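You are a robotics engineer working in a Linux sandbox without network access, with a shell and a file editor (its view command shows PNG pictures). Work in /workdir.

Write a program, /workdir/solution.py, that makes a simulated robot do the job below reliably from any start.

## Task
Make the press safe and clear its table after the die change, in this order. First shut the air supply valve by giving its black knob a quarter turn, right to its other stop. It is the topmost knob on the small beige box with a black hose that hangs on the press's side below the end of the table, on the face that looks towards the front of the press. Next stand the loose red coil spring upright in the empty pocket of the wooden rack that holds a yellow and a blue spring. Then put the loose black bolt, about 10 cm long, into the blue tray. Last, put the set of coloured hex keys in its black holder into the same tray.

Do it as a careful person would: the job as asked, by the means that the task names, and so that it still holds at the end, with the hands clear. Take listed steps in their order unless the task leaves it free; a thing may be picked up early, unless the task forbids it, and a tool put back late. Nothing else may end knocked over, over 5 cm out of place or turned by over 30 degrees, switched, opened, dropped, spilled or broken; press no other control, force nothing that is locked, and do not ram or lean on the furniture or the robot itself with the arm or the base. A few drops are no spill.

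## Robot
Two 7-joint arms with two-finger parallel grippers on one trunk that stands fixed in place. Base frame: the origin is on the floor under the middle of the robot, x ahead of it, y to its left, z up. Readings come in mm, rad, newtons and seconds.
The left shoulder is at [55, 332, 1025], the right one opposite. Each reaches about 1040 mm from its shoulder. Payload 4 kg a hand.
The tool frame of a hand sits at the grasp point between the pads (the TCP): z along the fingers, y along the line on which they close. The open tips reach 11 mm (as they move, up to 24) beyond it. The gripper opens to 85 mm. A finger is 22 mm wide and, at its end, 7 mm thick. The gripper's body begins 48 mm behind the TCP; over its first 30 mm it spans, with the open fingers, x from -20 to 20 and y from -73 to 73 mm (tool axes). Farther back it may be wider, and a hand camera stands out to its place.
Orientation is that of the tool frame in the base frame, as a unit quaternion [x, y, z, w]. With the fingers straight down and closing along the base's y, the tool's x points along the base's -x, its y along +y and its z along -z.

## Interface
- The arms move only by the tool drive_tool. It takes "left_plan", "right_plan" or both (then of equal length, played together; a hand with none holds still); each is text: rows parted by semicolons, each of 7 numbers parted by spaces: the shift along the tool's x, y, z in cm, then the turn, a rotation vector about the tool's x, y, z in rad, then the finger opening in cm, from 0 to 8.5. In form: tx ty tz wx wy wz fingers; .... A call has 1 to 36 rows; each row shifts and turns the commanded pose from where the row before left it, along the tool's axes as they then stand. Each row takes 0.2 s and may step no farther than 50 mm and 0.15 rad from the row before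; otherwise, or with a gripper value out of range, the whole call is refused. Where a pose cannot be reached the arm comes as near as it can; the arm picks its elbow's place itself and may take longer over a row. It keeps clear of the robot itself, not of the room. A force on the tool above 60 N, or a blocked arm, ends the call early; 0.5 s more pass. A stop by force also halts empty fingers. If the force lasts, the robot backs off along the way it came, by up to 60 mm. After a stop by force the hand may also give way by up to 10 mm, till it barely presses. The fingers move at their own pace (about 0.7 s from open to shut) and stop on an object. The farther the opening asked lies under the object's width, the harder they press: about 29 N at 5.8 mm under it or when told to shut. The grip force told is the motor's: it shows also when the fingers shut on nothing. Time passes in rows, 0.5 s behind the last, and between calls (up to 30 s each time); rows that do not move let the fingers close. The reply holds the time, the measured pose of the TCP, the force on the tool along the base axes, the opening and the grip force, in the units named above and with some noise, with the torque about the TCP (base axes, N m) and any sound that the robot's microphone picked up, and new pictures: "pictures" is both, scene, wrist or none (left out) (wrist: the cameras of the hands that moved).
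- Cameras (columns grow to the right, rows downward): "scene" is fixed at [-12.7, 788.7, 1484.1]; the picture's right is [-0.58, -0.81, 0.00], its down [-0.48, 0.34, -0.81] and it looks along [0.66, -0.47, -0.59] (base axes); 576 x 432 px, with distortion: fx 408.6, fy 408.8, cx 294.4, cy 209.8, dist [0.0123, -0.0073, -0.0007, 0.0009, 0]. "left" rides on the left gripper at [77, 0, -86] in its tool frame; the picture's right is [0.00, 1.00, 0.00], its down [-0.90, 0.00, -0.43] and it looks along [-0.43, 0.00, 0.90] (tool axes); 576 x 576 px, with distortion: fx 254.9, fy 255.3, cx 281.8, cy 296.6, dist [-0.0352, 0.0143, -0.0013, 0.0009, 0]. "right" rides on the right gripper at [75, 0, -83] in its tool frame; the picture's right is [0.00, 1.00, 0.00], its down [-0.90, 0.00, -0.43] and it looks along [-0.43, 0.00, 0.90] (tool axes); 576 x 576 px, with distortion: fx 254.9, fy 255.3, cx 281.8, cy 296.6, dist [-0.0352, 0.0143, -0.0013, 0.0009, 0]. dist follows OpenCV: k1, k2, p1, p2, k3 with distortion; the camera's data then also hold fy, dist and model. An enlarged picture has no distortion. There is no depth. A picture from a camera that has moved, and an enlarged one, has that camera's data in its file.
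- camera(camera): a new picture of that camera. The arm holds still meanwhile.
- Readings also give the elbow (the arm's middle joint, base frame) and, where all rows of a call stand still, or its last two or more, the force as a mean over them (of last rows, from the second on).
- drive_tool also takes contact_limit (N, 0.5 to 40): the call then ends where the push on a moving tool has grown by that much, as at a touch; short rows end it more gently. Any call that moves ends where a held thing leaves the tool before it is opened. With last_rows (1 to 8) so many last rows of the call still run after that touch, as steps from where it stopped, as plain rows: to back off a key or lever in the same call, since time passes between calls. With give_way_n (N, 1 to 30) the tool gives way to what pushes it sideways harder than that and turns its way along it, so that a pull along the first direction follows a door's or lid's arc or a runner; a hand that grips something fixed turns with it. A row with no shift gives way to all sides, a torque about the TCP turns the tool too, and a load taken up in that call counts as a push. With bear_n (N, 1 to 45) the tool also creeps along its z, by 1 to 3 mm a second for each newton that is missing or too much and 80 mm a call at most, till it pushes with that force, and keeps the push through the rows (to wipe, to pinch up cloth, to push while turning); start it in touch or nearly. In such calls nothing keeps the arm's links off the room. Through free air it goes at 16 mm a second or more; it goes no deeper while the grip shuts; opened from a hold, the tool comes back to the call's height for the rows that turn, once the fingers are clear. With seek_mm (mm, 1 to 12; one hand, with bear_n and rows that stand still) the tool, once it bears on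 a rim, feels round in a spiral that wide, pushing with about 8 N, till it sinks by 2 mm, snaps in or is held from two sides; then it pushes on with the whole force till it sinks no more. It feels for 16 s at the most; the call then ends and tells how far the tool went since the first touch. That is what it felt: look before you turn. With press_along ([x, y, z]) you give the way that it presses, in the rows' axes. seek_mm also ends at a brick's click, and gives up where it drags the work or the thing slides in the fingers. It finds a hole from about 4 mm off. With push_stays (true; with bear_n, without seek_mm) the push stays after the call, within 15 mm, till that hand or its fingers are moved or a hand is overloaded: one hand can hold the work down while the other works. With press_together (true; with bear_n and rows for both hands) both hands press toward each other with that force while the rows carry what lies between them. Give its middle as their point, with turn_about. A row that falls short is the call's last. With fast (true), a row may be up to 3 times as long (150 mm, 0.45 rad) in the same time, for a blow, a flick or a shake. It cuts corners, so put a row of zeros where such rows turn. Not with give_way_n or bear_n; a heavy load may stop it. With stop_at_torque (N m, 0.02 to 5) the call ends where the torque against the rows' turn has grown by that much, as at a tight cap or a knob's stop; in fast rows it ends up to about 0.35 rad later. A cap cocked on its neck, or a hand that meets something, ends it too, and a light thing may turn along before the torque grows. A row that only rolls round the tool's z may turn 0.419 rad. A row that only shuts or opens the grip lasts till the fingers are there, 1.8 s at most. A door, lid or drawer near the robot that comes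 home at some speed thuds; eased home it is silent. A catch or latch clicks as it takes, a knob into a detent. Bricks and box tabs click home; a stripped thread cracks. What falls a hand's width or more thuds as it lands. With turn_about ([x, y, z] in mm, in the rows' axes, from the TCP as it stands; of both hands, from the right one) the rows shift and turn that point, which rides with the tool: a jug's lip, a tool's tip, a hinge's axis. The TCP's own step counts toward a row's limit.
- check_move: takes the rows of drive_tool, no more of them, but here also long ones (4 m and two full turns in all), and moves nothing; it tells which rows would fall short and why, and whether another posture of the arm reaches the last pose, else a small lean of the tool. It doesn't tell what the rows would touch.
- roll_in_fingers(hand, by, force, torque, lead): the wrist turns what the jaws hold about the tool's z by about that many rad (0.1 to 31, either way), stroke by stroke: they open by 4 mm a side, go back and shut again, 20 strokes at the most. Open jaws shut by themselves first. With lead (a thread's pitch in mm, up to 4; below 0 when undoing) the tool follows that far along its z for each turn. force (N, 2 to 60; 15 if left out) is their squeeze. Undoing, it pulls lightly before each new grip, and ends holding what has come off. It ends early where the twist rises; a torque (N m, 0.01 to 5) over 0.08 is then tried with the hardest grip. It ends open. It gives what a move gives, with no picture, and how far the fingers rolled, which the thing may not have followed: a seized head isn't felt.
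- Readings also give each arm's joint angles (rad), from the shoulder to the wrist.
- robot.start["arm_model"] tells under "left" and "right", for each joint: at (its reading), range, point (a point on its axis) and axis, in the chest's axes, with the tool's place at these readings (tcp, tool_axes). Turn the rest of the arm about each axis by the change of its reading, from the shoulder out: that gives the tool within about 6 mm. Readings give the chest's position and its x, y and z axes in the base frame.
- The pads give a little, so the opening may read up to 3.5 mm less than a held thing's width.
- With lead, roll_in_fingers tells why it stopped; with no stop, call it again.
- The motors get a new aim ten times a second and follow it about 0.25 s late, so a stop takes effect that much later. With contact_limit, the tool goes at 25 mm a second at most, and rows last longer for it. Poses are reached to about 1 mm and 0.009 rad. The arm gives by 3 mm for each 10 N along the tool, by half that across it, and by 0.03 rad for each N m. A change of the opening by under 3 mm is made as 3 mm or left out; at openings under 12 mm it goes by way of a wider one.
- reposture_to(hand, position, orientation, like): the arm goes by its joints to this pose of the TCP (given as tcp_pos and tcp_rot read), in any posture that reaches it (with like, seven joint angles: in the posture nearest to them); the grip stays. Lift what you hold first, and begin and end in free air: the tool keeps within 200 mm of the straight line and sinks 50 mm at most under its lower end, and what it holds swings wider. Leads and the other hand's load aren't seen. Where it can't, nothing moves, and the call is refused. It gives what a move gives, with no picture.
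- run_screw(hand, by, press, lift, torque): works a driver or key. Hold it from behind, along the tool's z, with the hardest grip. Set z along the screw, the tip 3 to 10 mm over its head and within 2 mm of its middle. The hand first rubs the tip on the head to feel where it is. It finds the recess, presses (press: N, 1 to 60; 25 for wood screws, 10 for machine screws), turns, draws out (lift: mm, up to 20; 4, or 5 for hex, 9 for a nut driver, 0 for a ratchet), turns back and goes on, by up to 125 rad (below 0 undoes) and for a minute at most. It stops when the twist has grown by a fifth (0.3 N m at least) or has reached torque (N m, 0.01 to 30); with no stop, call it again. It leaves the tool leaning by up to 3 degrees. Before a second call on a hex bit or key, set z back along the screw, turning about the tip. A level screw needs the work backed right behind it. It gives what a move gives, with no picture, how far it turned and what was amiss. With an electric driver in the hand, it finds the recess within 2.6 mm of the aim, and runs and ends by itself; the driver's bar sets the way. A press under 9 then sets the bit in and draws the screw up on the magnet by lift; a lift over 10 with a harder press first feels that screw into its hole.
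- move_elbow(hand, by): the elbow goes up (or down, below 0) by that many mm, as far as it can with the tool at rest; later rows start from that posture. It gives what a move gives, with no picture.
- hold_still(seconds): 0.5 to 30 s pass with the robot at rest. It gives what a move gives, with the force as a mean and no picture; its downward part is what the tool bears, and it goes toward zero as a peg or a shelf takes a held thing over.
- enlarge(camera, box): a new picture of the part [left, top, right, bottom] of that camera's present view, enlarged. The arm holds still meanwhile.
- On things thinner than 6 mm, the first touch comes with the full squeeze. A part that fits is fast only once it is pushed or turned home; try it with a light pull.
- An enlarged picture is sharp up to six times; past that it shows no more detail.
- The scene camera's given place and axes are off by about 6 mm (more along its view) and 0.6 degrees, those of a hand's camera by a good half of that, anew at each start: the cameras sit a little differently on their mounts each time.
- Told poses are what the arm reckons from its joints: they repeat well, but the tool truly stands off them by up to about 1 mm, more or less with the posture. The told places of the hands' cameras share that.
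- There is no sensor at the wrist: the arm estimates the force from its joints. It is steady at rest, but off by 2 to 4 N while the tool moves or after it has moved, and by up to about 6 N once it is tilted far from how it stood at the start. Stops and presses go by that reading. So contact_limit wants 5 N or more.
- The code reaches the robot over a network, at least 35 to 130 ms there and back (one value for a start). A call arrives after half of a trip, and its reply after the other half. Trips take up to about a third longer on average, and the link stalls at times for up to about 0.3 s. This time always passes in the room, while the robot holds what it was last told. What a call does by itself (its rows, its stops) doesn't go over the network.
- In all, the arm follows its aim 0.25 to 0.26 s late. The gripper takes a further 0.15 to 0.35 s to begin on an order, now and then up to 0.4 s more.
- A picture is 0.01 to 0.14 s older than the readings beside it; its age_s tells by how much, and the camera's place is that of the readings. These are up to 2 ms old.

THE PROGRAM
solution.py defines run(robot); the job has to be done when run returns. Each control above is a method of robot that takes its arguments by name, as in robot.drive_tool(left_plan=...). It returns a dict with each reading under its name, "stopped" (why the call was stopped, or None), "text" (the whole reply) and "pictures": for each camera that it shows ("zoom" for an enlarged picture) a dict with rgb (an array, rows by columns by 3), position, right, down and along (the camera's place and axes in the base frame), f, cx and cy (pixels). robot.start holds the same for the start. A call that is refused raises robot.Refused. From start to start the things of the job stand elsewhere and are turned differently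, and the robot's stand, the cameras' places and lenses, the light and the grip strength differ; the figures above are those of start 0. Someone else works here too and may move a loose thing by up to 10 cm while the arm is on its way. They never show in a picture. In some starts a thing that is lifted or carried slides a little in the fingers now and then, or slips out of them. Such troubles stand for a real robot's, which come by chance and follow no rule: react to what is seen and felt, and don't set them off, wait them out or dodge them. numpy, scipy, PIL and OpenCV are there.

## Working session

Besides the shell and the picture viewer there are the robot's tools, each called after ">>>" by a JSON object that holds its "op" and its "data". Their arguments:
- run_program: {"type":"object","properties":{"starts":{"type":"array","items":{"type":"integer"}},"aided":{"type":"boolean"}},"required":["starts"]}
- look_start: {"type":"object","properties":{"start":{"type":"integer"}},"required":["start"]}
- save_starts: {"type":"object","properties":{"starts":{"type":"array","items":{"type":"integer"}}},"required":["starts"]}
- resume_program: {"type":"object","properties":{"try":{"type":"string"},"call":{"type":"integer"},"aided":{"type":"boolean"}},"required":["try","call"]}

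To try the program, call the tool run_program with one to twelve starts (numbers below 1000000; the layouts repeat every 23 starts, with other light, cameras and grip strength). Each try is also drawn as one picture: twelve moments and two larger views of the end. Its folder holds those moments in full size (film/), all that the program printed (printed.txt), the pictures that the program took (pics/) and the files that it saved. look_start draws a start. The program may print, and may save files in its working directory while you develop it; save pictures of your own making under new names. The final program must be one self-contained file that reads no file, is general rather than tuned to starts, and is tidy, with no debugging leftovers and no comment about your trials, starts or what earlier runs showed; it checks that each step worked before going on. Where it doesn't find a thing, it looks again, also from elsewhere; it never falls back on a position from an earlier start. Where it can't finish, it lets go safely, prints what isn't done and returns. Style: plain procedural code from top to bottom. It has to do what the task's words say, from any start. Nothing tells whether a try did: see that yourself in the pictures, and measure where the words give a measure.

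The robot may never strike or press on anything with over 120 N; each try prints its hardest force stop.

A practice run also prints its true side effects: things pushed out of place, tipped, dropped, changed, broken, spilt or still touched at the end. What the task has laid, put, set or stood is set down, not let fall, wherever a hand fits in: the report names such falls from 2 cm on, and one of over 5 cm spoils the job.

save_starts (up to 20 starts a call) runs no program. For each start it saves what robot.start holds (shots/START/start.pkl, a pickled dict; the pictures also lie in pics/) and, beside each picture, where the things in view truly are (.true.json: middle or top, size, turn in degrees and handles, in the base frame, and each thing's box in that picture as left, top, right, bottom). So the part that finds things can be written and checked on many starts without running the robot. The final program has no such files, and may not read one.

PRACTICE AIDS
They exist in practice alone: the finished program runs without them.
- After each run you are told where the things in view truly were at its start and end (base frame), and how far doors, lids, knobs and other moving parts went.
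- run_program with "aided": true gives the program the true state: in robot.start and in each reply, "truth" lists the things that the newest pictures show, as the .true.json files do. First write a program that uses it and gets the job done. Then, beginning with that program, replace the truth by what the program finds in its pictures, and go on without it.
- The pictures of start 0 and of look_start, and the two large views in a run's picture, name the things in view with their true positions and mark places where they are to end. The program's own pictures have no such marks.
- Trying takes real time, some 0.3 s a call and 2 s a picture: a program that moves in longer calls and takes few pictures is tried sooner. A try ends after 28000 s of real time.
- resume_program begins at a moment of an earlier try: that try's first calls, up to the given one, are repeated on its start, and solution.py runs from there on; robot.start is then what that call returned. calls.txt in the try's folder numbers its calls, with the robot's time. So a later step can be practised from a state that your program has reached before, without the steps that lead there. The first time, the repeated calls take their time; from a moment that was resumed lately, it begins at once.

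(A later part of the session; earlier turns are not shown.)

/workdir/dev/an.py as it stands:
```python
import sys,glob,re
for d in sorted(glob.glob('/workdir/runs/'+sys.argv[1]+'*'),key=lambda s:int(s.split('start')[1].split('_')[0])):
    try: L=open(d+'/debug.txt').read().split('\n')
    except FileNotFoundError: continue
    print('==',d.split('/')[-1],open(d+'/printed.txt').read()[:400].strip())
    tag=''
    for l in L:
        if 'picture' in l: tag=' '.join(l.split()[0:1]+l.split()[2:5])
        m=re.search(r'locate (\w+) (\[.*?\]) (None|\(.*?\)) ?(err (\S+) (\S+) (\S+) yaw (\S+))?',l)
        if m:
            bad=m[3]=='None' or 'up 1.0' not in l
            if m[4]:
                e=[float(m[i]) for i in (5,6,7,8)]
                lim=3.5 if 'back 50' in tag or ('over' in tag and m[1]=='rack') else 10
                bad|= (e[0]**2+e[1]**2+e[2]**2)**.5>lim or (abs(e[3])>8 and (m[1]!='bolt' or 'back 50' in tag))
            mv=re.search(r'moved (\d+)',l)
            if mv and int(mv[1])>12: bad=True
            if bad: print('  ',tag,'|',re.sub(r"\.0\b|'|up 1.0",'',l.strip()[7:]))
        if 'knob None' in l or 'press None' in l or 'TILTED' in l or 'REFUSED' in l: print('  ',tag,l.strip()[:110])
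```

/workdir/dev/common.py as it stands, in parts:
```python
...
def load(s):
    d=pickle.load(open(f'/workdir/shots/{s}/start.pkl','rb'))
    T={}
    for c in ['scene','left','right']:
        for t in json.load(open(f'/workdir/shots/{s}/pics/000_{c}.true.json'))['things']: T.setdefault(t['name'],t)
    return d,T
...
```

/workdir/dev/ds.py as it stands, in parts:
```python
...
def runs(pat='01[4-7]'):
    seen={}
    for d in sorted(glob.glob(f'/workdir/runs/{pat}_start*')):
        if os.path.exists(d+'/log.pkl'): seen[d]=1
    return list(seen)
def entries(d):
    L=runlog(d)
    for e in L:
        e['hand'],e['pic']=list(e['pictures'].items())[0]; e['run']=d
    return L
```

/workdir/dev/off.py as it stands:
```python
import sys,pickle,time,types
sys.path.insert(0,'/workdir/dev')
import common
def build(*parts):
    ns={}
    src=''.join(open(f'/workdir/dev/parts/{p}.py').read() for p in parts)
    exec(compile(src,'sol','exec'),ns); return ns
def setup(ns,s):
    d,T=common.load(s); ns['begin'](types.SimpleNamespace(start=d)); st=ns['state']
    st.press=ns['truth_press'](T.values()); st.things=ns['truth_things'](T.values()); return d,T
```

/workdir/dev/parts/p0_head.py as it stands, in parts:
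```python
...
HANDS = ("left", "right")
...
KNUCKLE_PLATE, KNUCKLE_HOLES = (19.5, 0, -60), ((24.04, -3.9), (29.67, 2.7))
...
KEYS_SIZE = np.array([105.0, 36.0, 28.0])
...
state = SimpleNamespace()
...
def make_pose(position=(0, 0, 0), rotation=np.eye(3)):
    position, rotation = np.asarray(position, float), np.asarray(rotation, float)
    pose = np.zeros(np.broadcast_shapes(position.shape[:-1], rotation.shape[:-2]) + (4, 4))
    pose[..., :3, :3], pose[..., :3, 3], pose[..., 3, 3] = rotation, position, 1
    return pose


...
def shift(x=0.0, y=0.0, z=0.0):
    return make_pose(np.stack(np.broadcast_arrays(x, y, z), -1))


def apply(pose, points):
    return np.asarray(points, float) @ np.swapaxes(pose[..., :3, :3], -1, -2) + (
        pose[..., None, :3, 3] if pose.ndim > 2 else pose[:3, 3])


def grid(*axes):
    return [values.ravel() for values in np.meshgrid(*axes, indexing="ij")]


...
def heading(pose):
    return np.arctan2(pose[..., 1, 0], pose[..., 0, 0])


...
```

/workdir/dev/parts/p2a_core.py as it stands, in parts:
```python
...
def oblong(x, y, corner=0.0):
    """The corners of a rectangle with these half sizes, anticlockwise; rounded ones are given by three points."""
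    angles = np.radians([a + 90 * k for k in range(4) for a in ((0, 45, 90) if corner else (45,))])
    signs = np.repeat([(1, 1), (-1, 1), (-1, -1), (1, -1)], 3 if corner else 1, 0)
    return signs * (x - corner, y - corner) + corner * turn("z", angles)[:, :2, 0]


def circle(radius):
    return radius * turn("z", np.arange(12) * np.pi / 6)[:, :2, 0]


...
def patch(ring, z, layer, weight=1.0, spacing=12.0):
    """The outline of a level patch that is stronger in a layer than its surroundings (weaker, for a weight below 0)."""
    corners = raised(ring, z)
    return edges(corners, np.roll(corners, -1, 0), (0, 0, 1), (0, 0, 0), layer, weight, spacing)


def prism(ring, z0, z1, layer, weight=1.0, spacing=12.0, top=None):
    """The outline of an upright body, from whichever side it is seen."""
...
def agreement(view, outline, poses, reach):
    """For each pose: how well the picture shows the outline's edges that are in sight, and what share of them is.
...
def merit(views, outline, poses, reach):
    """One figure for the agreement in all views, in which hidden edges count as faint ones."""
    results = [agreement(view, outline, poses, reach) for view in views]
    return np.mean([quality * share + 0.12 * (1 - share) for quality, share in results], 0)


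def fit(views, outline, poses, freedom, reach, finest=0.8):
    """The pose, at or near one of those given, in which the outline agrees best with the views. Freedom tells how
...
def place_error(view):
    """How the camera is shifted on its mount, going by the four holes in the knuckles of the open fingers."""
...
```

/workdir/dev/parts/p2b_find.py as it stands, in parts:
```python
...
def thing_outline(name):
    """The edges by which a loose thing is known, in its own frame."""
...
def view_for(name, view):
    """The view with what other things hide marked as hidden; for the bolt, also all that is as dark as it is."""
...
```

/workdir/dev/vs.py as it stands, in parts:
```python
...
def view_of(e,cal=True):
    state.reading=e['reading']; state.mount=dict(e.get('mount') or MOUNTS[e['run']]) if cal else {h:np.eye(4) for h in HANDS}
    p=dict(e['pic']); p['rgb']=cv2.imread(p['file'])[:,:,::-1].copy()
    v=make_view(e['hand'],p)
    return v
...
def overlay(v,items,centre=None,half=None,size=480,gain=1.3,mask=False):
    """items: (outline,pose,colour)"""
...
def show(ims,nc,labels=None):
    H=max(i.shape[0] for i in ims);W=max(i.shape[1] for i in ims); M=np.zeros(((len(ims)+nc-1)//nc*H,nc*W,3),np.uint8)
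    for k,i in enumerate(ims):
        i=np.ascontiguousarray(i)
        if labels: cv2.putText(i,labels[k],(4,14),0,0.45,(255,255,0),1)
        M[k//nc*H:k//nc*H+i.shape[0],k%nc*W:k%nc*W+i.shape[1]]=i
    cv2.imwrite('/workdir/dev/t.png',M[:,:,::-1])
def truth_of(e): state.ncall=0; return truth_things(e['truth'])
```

```bash
cd /workdir/dev; sed -i "s/ or 'TILTED' in l//" an.py; cat vs.py ds.py; ls ../runs/021_start28/pics | tail -22 | tr '\n' ' '; grep -h "press (" ../runs/021_start*/debug.txt | sed 's/array//g; s/np.float64//g' | cut -c1-220
```

```text
from ds import *
import common,subprocess
PARTS=['p0_head','p1_motion','p2a_core']+(['p2b_find'] if os.path.exists('/workdir/dev/parts/p2b_find.py') else [])+['p3_plan','p4_steps','dbg']
ns=build(*PARTS); globals().update(ns); state.random=np.random.default_rng(0)
MF='/workdir/dev/mounts4.pkl'
MOUNTS=pickle.load(open(MF,'rb')) if os.path.exists(MF) else {}
def view_of(e,cal=True):
    state.reading=e['reading']; state.mount=dict(e.get('mount') or MOUNTS[e['run']]) if cal else {h:np.eye(4) for h in HANDS}
    p=dict(e['pic']); p['rgb']=cv2.imread(p['file'])[:,:,::-1].copy()
    v=make_view(e['hand'],p)
    return v
def pix(v,P): return project(v,apply(np.linalg.inv(v.camera),P))[0]
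def rect(v,frame,xr,yr,res):
    x,y=np.meshgrid(np.arange(*xr,res),np.arange(yr[1],yr[0],-res)); uv=pix(v,apply(frame,np.stack([x,y,0*x],-1))).astype(np.float32)
    return cv2.remap(v.rgb,uv,None,cv2.INTER_CUBIC)
def overlay(v,items,centre=None,half=None,size=480,gain=1.3,mask=False):
    """items: (outline,pose,colour)"""
    im=np.clip(v.rgb*gain,0,255).astype(np.uint8)
    if mask: im[v.clear<1]//=2; im[(v.clear<1)]+=np.uint8([0,0,60])
    c=np.array([288,288.]) if centre is None else pix(v,centre); half=half or 288; k=size/(2*half)
    M=np.array([[k,0,size/2-k*c[0]],[0,k,size/2-k*c[1]]]); im=cv2.warpAffine(im,M,(size,size),flags=cv2.INTER_CUBIC)
    for o,pose,col in items:
        o=placed(pose,o); eye=v.camera[:3,3]; side=1*(((eye-o[:,:3])*o[:,6:9]).sum(1)>0)-(((eye-o[:,:3])*o[:,9:12]).sum(1)>0)
        for r in o[side!=0]:
            a,b=(pix(v,np.array([r[:3]-.3*r[3:6],r[:3]+.3*r[3:6]]))@M[:,:2].T+M[:,2]).clip(-9000,9000)
            cv2.line(im,tuple((a*16).astype(int)),tuple((b*16).astype(int)),col,1,cv2.LINE_AA,4)
    return im
def show(ims,nc,labels=None):
    H=max(i.shape[0] for i in ims);W=max(i.shape[1] for i in ims); M=np.zeros(((len(ims)+nc-1)//nc*H,nc*W,3),np.uint8)
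    for k,i in enumerate(ims):
        i=np.ascontiguousarray(i)
        if labels: cv2.putText(i,labels[k],(4,14),0,0.45,(255,255,0),1)
        M[k//nc*H:k//nc*H+i.shape[0],k%nc*W:k%nc*W+i.shape[1]]=i
    cv2.imwrite('/workdir/dev/t.png',M[:,:,::-1])
def truth_of(e): state.ncall=0; return truth_things(e['truth'])
from off import *
from data import *
import glob,re
def runs(pat='01[4-7]'):
    seen={}
    for d in sorted(glob.glob(f'/workdir/runs/{pat}_start*')):
        if os.path.exists(d+'/log.pkl'): seen[d]=1
    return list(seen)
def entries(d):
    L=runlog(d)
    for e in L:
        e['hand'],e['pic']=list(e['pictures'].items())[0]; e['run']=d
    return L
153_left.json 153_left.png 157_left.json 157_left.png 159_left.json 159_left.png 162_left.json 162_left.png 165_left.json 165_left.png 167_left.json 167_left.png 170_left.json 170_left.png 172_left.json 172_left.png 176_left.json 176_left.png 179_left.json 179_left.png 188_left.json 188_left.png      press (([512.71, 302.21]), (44.97)) [0.63 0.73 0.62 1.   0.75 0.04 0.62 0.9 ] [(([1.72, 1.83, 1.27]), ([-0.35, -0.14, -0.11])), (([-0.47, -1.99, -5.32]), ([ 0.16, -0.58, -0.33]))]
     press (([624.64, -95.38]), (0.26)) [0.49 1.   0.47 0.23 0.69 0.73 0.65 0.95] [(([ 1.63, -0.34,  0.01]), ([ 0.13, -0.03, -0.29])), (([3.36, 4.29, 1.07]), ([-0.37, -0.34,  0.21]))]
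     press (([577.19, -98.82]), (0.26)) [0.56 1.   0.47 0.23 0.7  0.74 0.65 0.96] [(([-1.08, -5.  , -3.96]), ([0.28, 0.07, 0.08])), (([ 2.61, -0.66, -0.74]), ([-0.1 ,  0.25,  0.04]))]
     press (([625.56, -47.19]), (0.29)) [0.59 1.   0.5  0.27 0.68 0.68 0.64 1.  ] [(([-0.14,  0.1 , -0.76]), ([ 0.2 ,  0.08, -0.12])), (([ 2.62, -1.3 ,  1.19]), ([-0.24, -0.11, -0.  ]))]
     press (([508.47, 302.33]), (44.97)) [0.62 0.73 0.57 1.   0.72 0.02 0.6  0.86] [(([-2.49,  2.91,  0.32]), ([0.18, 0.03, 0.29])), (([2.55, 0.6 , 3.5 ]), ([-0.36,  0.26,  0.19]))]
     press (([626.77, -98.13]), (0.18)) [0.55 1.   0.5  0.21 0.71 0.74 0.66 0.96] [(([-1.02,  1.13, -1.6 ]), ([-0.24, -0.15,  0.18])), (([-0.78, -2.51,  4.09]), ([ 0.24, -0.03, -0.05]))]
     press (([511.29, 301.46]), (45.0)) [0.66 0.73 0.59 1.   0.75 0.03 0.64 0.89] [(([-2.33,  1.56, -2.15]), ([-0.  ,  0.1 , -0.16])), (([-2.57, -0.19,  6.11]), ([-0.23, -0.19, -0.15]))]
     press (([626.81, -48.28]), (0.37)) [0.58 1.   0.46 0.27 0.68 0.67 0.62 1.  ] [(([ 3.17, -3.58, -1.16]), ([ 0.35, -0.16, -0.17])), (([ 0.02, -1.41,  0.43]), ([-0.02,  0.42,  0.08]))]
     press (([ 575.18, -143.83]), (-0.15)) [0.54 1.   0.44 0.17 0.68 0.8  0.68 0.9 ] [(([ 2.06, -1.85,  1.49]), ([-0.05,  0.02,  0.12])), (([-2.99, -3.22,  1.96]), ([-0.22,  0.07,  0.11]))]
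     press (([515.08, 294.87]), (45.32)) [0.64 0.72 0.58 1.   0.66 0.03 0.61 0.87] [(([0.48, 6.41, 8.99]), ([ 1.02,  0.01, -0.06])), (([ 2.71,  0.72, -7.75]), ([-0.04,  0.14,  0.42]))]
     press (([676.04, -97.17]), (0.36)) [0.55 1.   0.32 0.23 0.64 0.74 0.59 0.97] [(([ 0.31, -3.4 ,  3.03]), ([-0.06, -0.02,  0.16])), (([-2.16, -2.62, -5.3 ]), ([0.03, 0.11, 0.26]))]
     press (([513.5 , 300.35]), (45.14)) [0.62 0.75 0.59 1.   0.66 0.03 0.58 0.86] [(([-1.4 ,  0.39, -5.14]), ([ 0.1 , -0.06,  0.06])), (([ 4.03, -0.25,  2.6 ]), ([ 0.16,  0.04, -0.24]))]
```

```bash
cd /workdir/dev; cat > f1.py <<'E'
from vs import *
ims=[];lab=[]
for d in runs('021'):
    E=entries(d)
    for e in (E[0],E[3]):
        v=view_of(dict(e,mount={h:np.eye(4) for h in HANDS}))
        holes = np.vstack([patch(circle(1.05) + (side * y, z), 0, "light", -1) for side in (1, -1) for y, z in KNUCKLE_HOLES])
        plate = v.tool @ make_pose(KNUCKLE_PLATE, [(0, 0, 1), (1, 0, 0), (0, 1, 0)])
        res=[]
        for k in range(3):
            m=place_error(v); res.append(m[:3,3].round(1))
        v.clear[:]=1e5
        v2=SimpleNamespace(**{**vars(v),'camera':v.camera@m})
        print(d[-7:],e['hand'],res,agreement(v2,holes,plate,.4).round(2),E[-1]['mount'][e['hand']][:3,3].round(1))
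        if d.endswith('33') or d.endswith('35'):
            ims.append(overlay(v2,[(holes,plate,(255,0,0))],plate[:3,3],200,700,2.5)[200:500]); lab.append(d[-7:]+e['hand'])
show(ims,2,lab)
E
python f1.py
```

```text
start23 left [array([1.7, 2.1, 1. ]), array([1.7, 2.1, 1. ]), array([1.7, 2.1, 1. ])] [0.9 1. ] [1.7 1.8 1.3]
start23 right [array([-0.8, -2.1, -5.2]), array([-0.8, -2.1, -5.2]), array([-0.8, -2.1, -5.2])] [0.85 1.  ] [-0.5 -2.  -5.3]
start25 left [array([ 1.8, -0.4,  0.1]), array([ 1.8, -0.4,  0.1]), array([ 1.8, -0.4,  0.1])] [0.88 1.  ] [ 1.6 -0.3  0. ]
start25 right [array([2.9, 4.5, 0.8]), array([2.9, 4.6, 0.8]), array([2.9, 4.6, 0.8])] [0.9 1. ] [3.4 4.3 1.1]
start26 left [array([-1.1, -5.3, -3.7]), array([-1.1, -5.3, -3.7]), array([-1.1, -5.2, -3.7])] [0.88 1.  ] [-1.1 -5.  -4. ]
start26 right [array([ 2.8, -0.6, -0.8]), array([ 2.8, -0.6, -0.8]), array([ 2.8, -0.6, -0.8])] [0.9 1. ] [ 2.6 -0.7 -0.7]
start27 left [array([ 0. , -0.1, -0.6]), array([ 0. , -0.1, -0.6]), array([ 0. , -0.1, -0.6])] [0.88 1.  ] [-0.1  0.1 -0.8]
start27 right [array([ 2.5, -1.1,  1. ]), array([ 2.5, -1.1,  1. ]), array([ 2.5, -1.1,  1. ])] [0.9 1. ] [ 2.6 -1.3  1.2]
start28 left [array([-2.6,  2.8,  0.5]), array([-2.7,  2.8,  0.4]), array([-2.6,  2.8,  0.4])] [0.9 1. ] [-2.5  2.9  0.3]
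start28 right [array([2.6, 0.9, 3.2]), array([2.6, 0.9, 3.2]), array([2.6, 0.9, 3.2])] [0.89 1.  ] [2.5 0.6 3.5]
start29 left [array([-1.3,  1.3, -1.8]), array([-1.3,  1.3, -1.8]), array([-1.3,  1.3, -1.7])] [0.88 1.  ] [-1.   1.1 -1.6]
start29 right [array([-0.8, -2.7,  4.3]), array([-0.8, -2.7,  4.3]), array([-0.8, -2.7,  4.3])] [0.86 0.55] [-0.8 -2.5  4.1]
start30 left [array([-2.1,  1.6, -2.2]), array([-2.1,  1.6, -2.2]), array([-2.1,  1.6, -2.2])] [0.9 1. ] [-2.3  1.6 -2.1]
start30 right [array([-2.6, -0. ,  6. ]), array([-2.6, -0. ,  6. ]), array([-2.6, -0. ,  6. ])] [0.89 0.84] [-2.6 -0.2  6.1]
start31 left [array([ 3.2, -3.9, -1. ]), array([ 3.2, -3.9, -1. ]), array([ 3.2, -4. , -1. ])] [0.89 1.  ] [ 3.2 -3.6 -1.2]
start31 right [array([ 0.3, -1.4,  0.4]), array([ 0.3, -1.4,  0.4]), array([ 0.3, -1.4,  0.4])] [0.89 1.  ] [ 0.  -1.4  0.4]
start32 left [array([ 2. , -1.8,  1.5]), array([ 2. , -1.8,  1.5]), array([ 2. , -1.8,  1.5])] [0.89 1.  ] [ 2.1 -1.9  1.5]
start32 right [array([-3. , -3. ,  1.8]), array([-3. , -3. ,  1.8]), array([-3. , -3. ,  1.8])] [0.9 1. ] [-3.  -3.2  2. ]
start33 left [array([0.5, 5.7, 9.6]), array([0.5, 5.7, 9.6]), array([0.5, 5.7, 9.6])] [0.51 1.  ] [0.5 6.4 9. ]
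start33 right [array([ 2.6,  0.7, -7.8]), array([ 2.5,  0.7, -7.8]), array([ 2.5,  0.7, -7.8])] [0.88 1.  ] [ 2.7  0.7 -7.7]
start34 left [array([ 0.2, -3.4,  3. ]), array([ 0.2, -3.4,  3. ]), array([ 0.2, -3.4,  3. ])] [0.89 0.84] [ 0.3 -3.4  3. ]
start34 right [array([-2.3, -2.6, -5.3]), array([-2.3, -2.7, -5.3]), array([-2.3, -2.6, -5.3])] [0.88 1.  ] [-2.2 -2.6 -5.3]
start35 left [array([-1.5,  0.3, -5.1]), array([-1.5,  0.3, -5.1]), array([-1.5,  0.3, -5.1])] [0.9 1. ] [-1.4  0.4 -5.1]
start35 right [array([ 4.2, -0.4,  2.7]), array([ 4.2, -0.4,  2.7]), array([ 4.2, -0.4,  2.7])] [0.88 1.  ] [ 4.  -0.2  2.6]
```

View /workdir/dev/t.png

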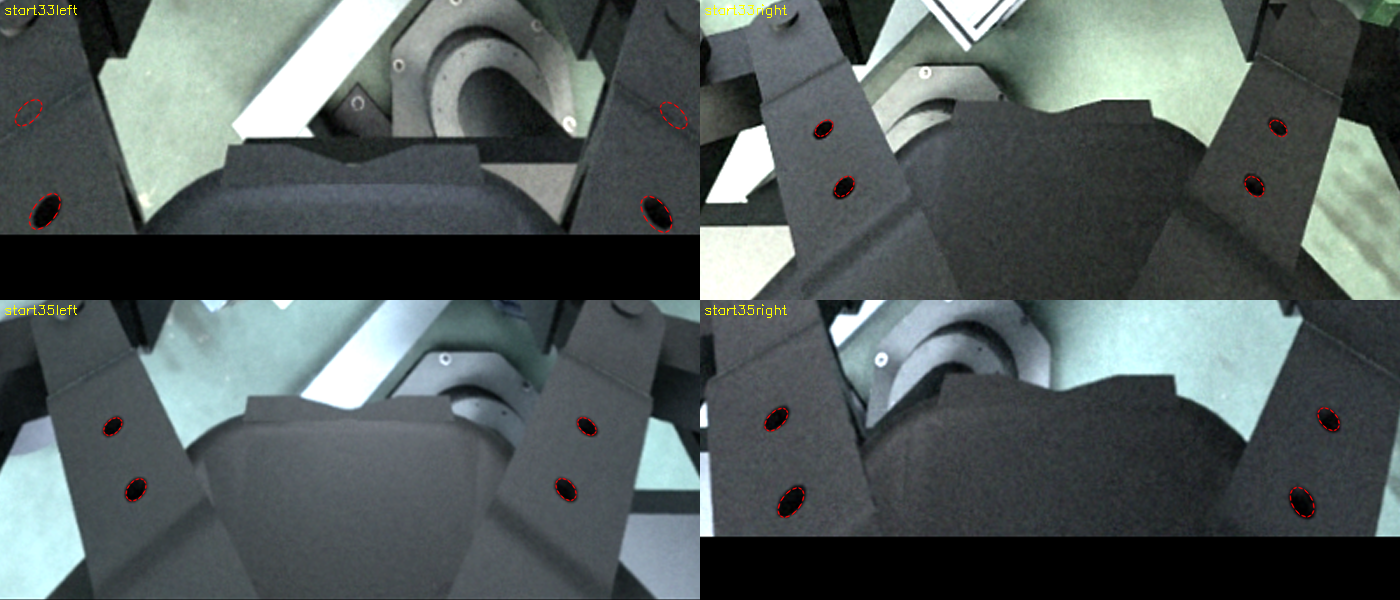

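```bash
cd /workdir/dev; cat > f2.py <<'E'
from vs import *
ims=[];lab=[]
E=entries('/workdir/runs/021_start23')
for e in E:
    if e['call'] in (43,91,93):
        v=view_of(e); T=truth_of(e)['keys']
        ims.append(overlay(v,[(thing_outline('keys'),T,(255,0,255))],T[:3,3]+(0,0,14),60 if e['call']==43 else 110,400,1.6)); lab.append(str(e['call']))
E=entries('/workdir/runs/021_start28')
for e in E:
    if e['call'] in (130,133,135,137,140):
        v=view_of(e)
        ims.append(overlay(v,[],np.array([804,327,909.]),130 if e['call']==130 else 70,400,1.6)); lab.append(str(e['call']))
show(ims,4,lab)
E
python f2.py
```

```text
(no output)
```

View /workdir/dev/t.png

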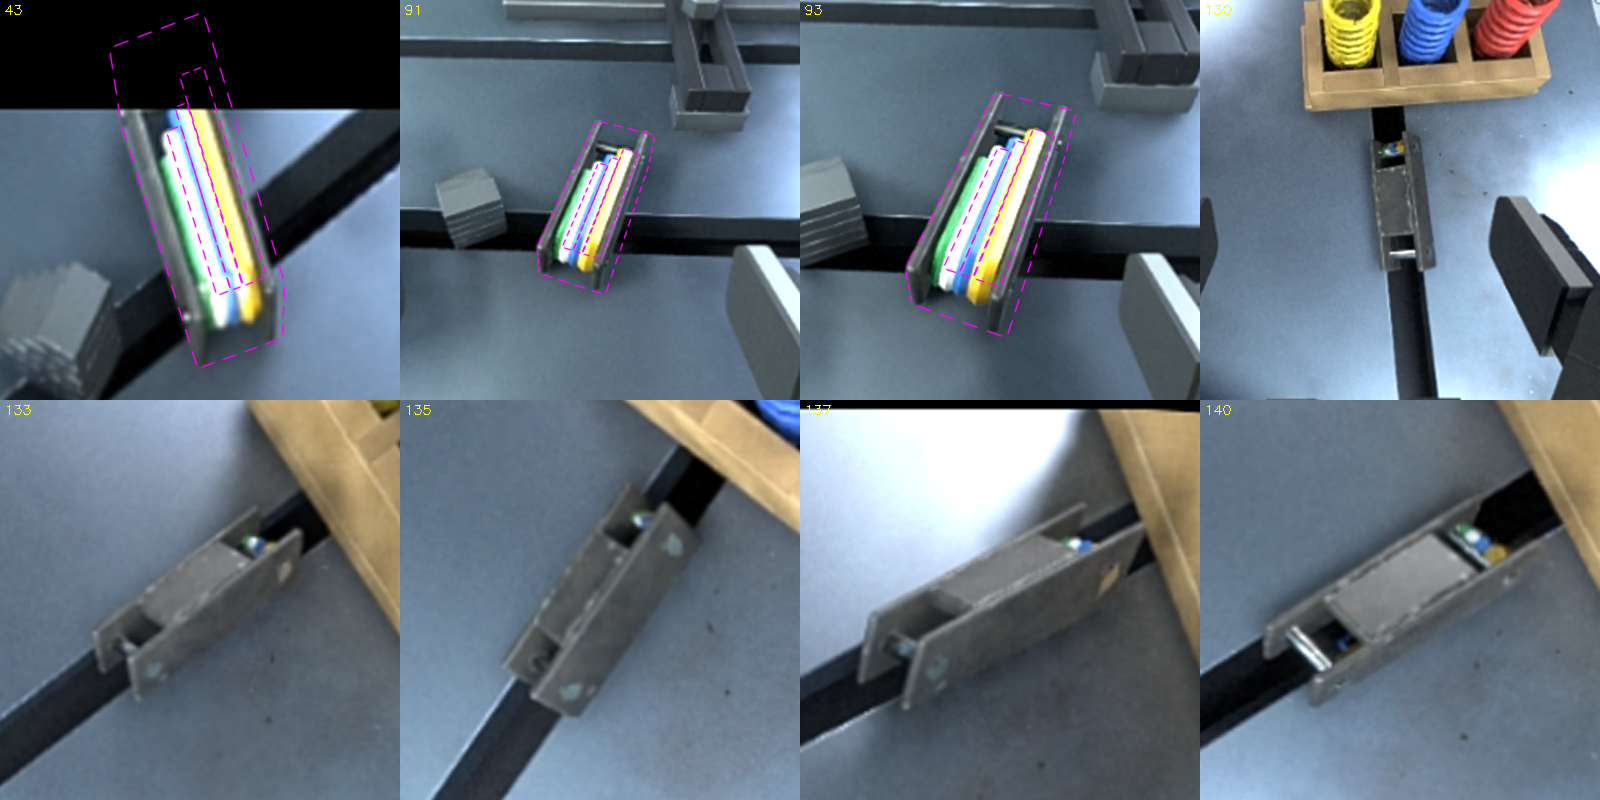

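```bash
cd /workdir/dev; cat off.py | head -30; cat data.py | head -40; grep -B3 -A1 "left the tool" ../runs/021_start26/debug.txt | cut -c1-120
```

```text
import sys,pickle,time,types
sys.path.insert(0,'/workdir/dev')
import common
def build(*parts):
    ns={}
    src=''.join(open(f'/workdir/dev/parts/{p}.py').read() for p in parts)
    exec(compile(src,'sol','exec'),ns); return ns
def setup(ns,s):
    d,T=common.load(s); ns['begin'](types.SimpleNamespace(start=d)); st=ns['state']
    st.press=ns['truth_press'](T.values()); st.things=ns['truth_things'](T.values()); return d,T
import pickle,glob,os,json,numpy as np,cv2
def runlog(d):
    """entries of a run's log with the rgb attached"""
    L=pickle.load(open(d+'/log.pkl','rb')); fs=sorted(f for f in glob.glob(d+'/pics/*.png') if not os.path.basename(f).startswith('000'))
    i=0
    for e in L:
        for k in sorted(e['pictures']):
            c=[f for f in fs if f.endswith(k+'.png')][0]; fs.remove(c)
            e['pictures'][k]['file']=c
    return L
def rgb(p):
    if 'rgb' not in p: p['rgb']=cv2.imread(p['file'])[:,:,::-1].copy()
    return p
     locate bolt [0.67] ([677.0, -145.0, 950.0], 50, 'up 1.0') err -1.1 0.3 0.0 yaw 0.2 moved 1 0.4s
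  [80] 183.2 drive l [ 669.5 -139.5  989.8] w43.5 g0.0 F[0.2, -1.6, -0.1]  
  [81] 184.6 drive l [ 669.5 -139.6  989.4] w15.9 g32.8 F[0.5, -1.5, -0.2]  
  [82] 186.1 drive l [ 669.2 -139.8 1070.8] w0.0 g26.5 F[0.3, -1.4, -0.6] stopped in row 5 (left hand): the held thing l
  [83] 187.5 drive l [ 645.8 -119.9 1155.4] w0.0 g26.4 F[0.0, -2.5, -0.8]  
--
     locate keys [0.82] ([693.0, -269.0, 914.0], -180, 'up 1.0') err -1.2 0.1 0.0 yaw 0.0 moved 2 0.3s
  [162] 359.7 drive r [ 686.  -269.7  929.9] w64.4 g0.0 F[-1.5, 2.3, 0.3]  
  [163] 361.8 drive r [ 686.1 -269.5  930.4] w36.0 g32.3 F[-2.6, 2.3, 1.7]  
  [164] 363.0 drive r [ 686.8 -269.4  997.8] w0.0 g26.2 F[0.4, 3.1, -1.1] stopped in row 4 (right hand): the held thing 
  [165] 364.4 drive r [ 659.5 -269.1 1084.2] w0.0 g26.2 F[-0.2, 1.9, 1.5]  
--
     locate keys [0.81] ([695.0, -271.0, 914.0], 180, 'up 1.0') err -1.1 -0.5 0.0 yaw 0.7 moved 1 0.2s
  [177] 385.8 drive r [ 688.1 -270.5  930.1] w64.1 g0.1 F[-0.6, 1.4, 2.1]  
  [178] 387.6 drive r [ 688.5 -270.4  930.5] w36.0 g32.5 F[-1.4, 0.3, 1.2]  
  [179] 389.1 drive r [ 688.9 -270.3 1011.6] w20.3 g1.8 F[-0.5, 0.8, 0.8] stopped in row 5 (right hand): the held thing 
  [180] 390.6 drive r [ 689.2 -270.5 1011.8] w36.8 g0.0 F[-2.0, 0.7, 0.1]  
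--
     locate keys [0.81] ([700.0, -280.0, 914.0], 168, 'up 1.0') err -1.5 -0.5 0.0 yaw 0.3 moved 2 0.3s
  [192] 412.2 drive r [ 693.  -278.2  930.2] w64.1 g0.0 F[-0.5, 1.6, 2.3]  
  [193] 413.6 drive r [ 693.1 -278.6  930.3] w36.0 g33.1 F[-1.1, 2.0, 1.1]  
  [194] 414.9 drive r [ 692.5 -278.4  998.1] w0.0 g24.9 F[-0.8, 1.1, -0.1] stopped in row 4 (right hand): the held thing
  [195] 416.3 drive r [ 665.3 -273.4 1083.8] w0.0 g25.2 F[-0.3, 2.5, -0.2]  
```

```bash
cd /workdir/dev; cat > f3.py <<'E'
from vs import *
# cache keys views
D=[]
for d in runs('02[01]'):
    if d.endswith('33'): continue
    seen=set()
    for e in entries(d):
        if not e['truth'] or e['tag']=='survey' or e['tag'].startswith('valve') or 'over' in e['tag']: continue
        t=[t for t in e['truth'] if t['name']=='hex key set']
        if not t or t[0].get('tilt',0)>8: continue
        if e['tag']!='stock' and not e['tag'].startswith('keys'): continue
        T=truth_of(e)['keys']; key=(e['tag'],tuple(T[:3,3].round(-1)),e['hand'])
        if key in seen: continue
        seen.add(key); D.append((d,e['call']))
pickle.dump(D,open('keysviews.pkl','wb')); print(len(D))
ims=[];lab=[]
for d,c in D:
    e=[e for e in entries(d) if e['call']==c][0]
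    if 'back 50' in e['tag'] or 'left' in e['tag']:
        v=view_of(e); T=truth_of(e)['keys']; eye=apply(np.linalg.inv(T),v.camera[:3,3])
        if abs(eye[0])>40 or len(ims)<2:
            ims.append(overlay(v,[],T[:3,3]+(0,0,14),110,400,1.8)); lab.append(f"{d[-2:]} {c} {eye.round()}")
show(ims[:12],4,lab[:12])
E
python f3.py
```

```text
119
```

View /workdir/dev/t.png

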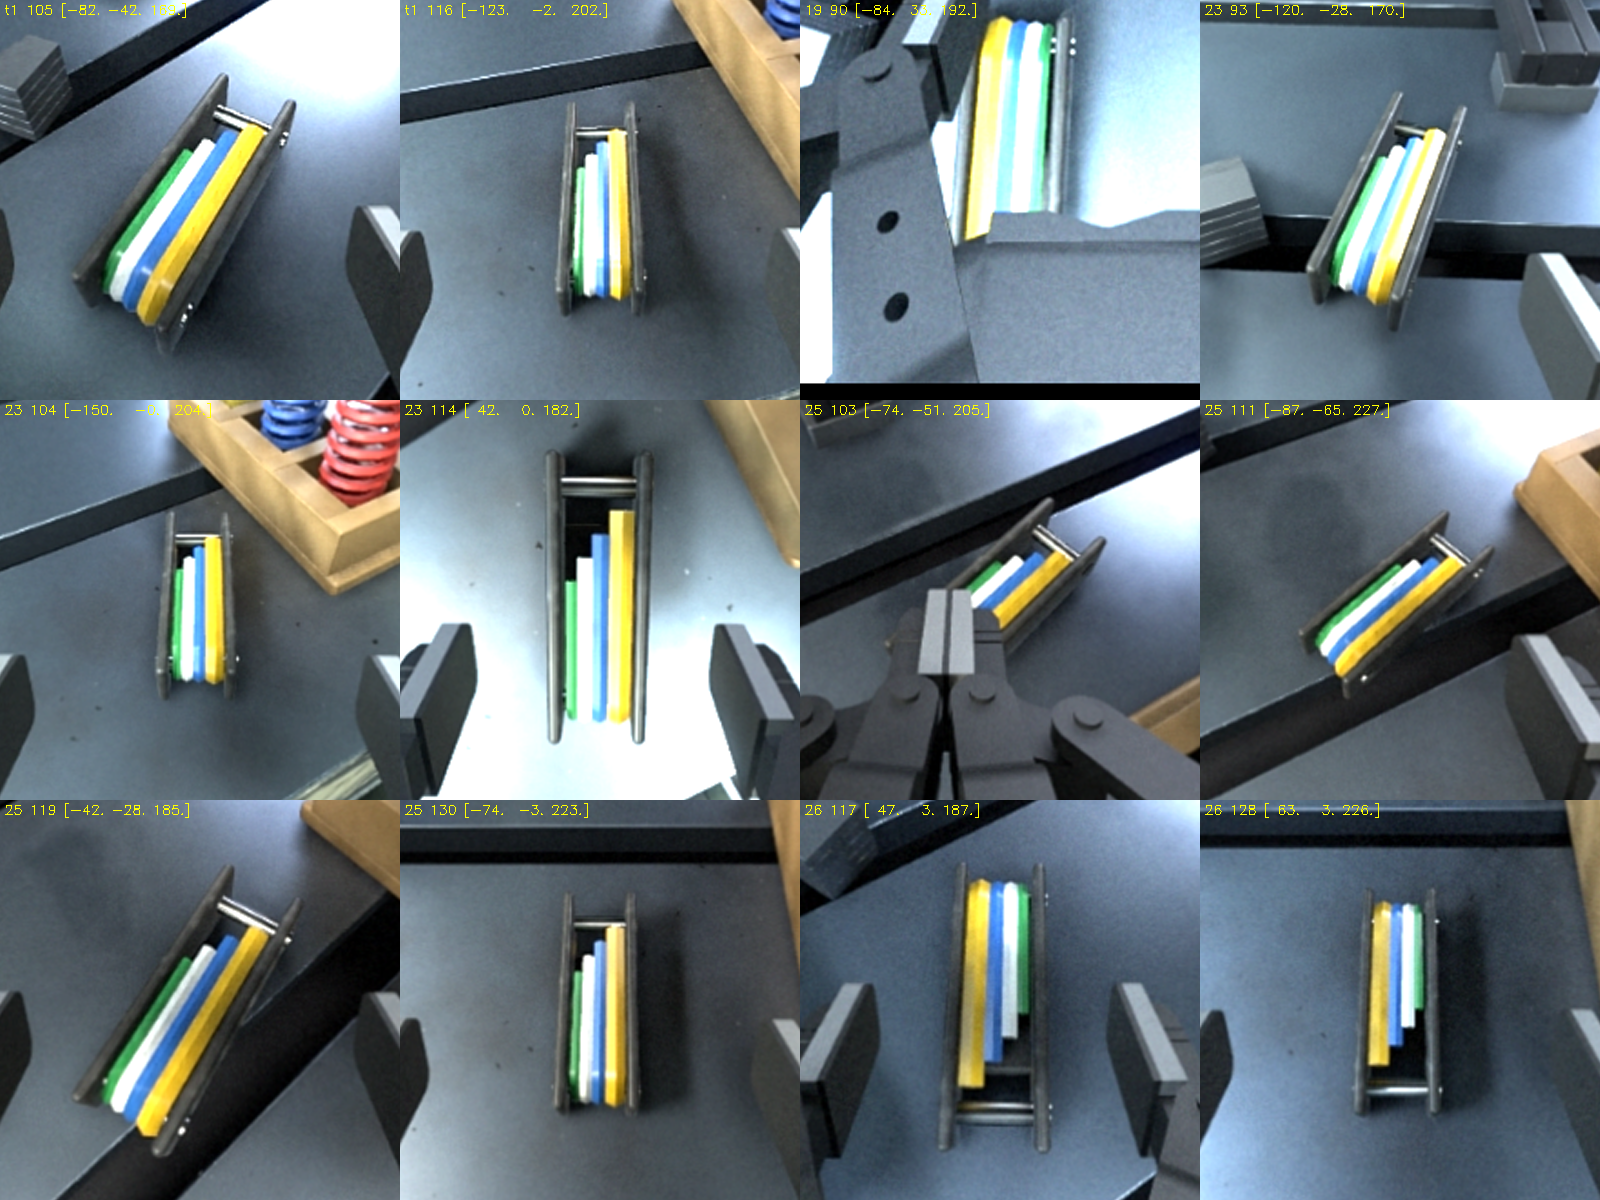

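```bash
cd /workdir/dev; cat > f4.py <<'E'
from vs import *
D=pickle.load(open('keysviews.pkl','rb')); V=[]; EE={}
for d,c in D[::2]+[x for x in D[1::2] if x[0].endswith('23')]:
    if d not in EE: EE[d]=entries(d)
    e=[e for e in EE[d] if e['call']==c][0]
    v=view_of(e); state.things={k:p for k,p in truth_of(e).items()}; state.press=e['press']
    T=state.things['keys']; v=view_for('keys',v)
    if agreement(v,thing_outline('keys'),T,1.5)[1]>.4 and not (d.endswith('19') and c==90): V.append((v,T,e['tag']))
print(len(V))
BARS=((80, 10, -8.8, "warm"), (70, 5, -1, "blue"), (63, 6, 4.5, "light"))
def variant(kind,x0=-45.5,zl=19,zt=26.5,body=(51,19.5),wb=.5):
    o=[prism(oblong(*body), 0, KEYS_SIZE[2], "steel", -wb, 9)]
    for length,width,y,layer in BARS:
        x1=length-45.5; ring=oblong((x1-x0)/2,width/2)+((x1+x0)/2,y)
        if kind=='patch': o.append(patch(ring,zt,layer,1,6))
        elif kind=='prism': o.append(prism(ring,zl,zt,layer,1,6))
        elif kind=='ends':
            p=prism(ring,zl,zt,layer,1,6); along=np.abs(p[:,3])>.1
            p=p[~(along&(p[:,2]<zt-.1))]; along=np.abs(p[:,3])>.1; p[along,9:12]=0; o.append(p)
    return np.vstack(o)
def test(name,o):
    R=[]
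    for v,T,tag in V:
        fr=T@shift(*(state.random.normal(size=2)*3))@shift(*grid(*[(-3.5,0,3.5)]*2))
        f=fit([v],o,fr,(1,1,0,0,0,1/30),3.85,1.0); Dm=np.linalg.inv(T)@f
        R.append([*Dm[:2,3],np.degrees(heading(Dm)),merit([v],o,f,1.5)])
    R=np.array(R); print(name,'mean',R.mean(0).round(2),'sd',R.std(0).round(2),'max',np.abs(R).max(0)[:3].round(1),'min merit',R[:,3].min().round(2),flush=True)
test('patch',variant('patch'))
test('prism19',variant('prism'))
test('ends19',variant('ends'))
test('ends12',variant('ends',zl=12))
test('ends15 x-47',variant('ends',zl=15,x0=-47))
test('ends15 body',variant('ends',zl=15,body=(52.5,18.5)))
test('ends15 wb',variant('ends',zl=15,body=(52.5,18.5),wb=.8))
E
python f4.py
```

```text
64
patch mean [-0.42  0.63  0.07  0.66] sd [2.2  1.11 0.88 0.09] max [8.6 4.  2.3] min merit 0.4
prism19 mean [-0.54  0.69  0.12  0.62] sd [1.73 1.52 0.75 0.11] max [4.8 6.7 2.3] min merit 0.33
ends19 mean [-0.69  0.65  0.07  0.65] sd [1.98 1.12 0.85 0.09] max [8.3 4.2 2.1] min merit 0.39
ends12 mean [-0.7   0.62  0.06  0.65] sd [1.77 1.15 0.98 0.09] max [5.5 4.2 3.9] min merit 0.39
ends15 x-47 mean [-0.05  0.62  0.04  0.65] sd [1.71 1.14 1.05 0.09] max [5.8 3.8 3.7] min merit 0.4
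ends15 body mean [-0.64  0.59  0.08  0.64] sd [1.76 1.2  1.24 0.1 ] max [5.4 4.4 3.9] min merit 0.39
ends15 wb mean [-0.45  0.55  0.04  0.62] sd [1.76 1.22 1.36 0.11] max [5.3 4.3 5.1] min merit 0.38
```

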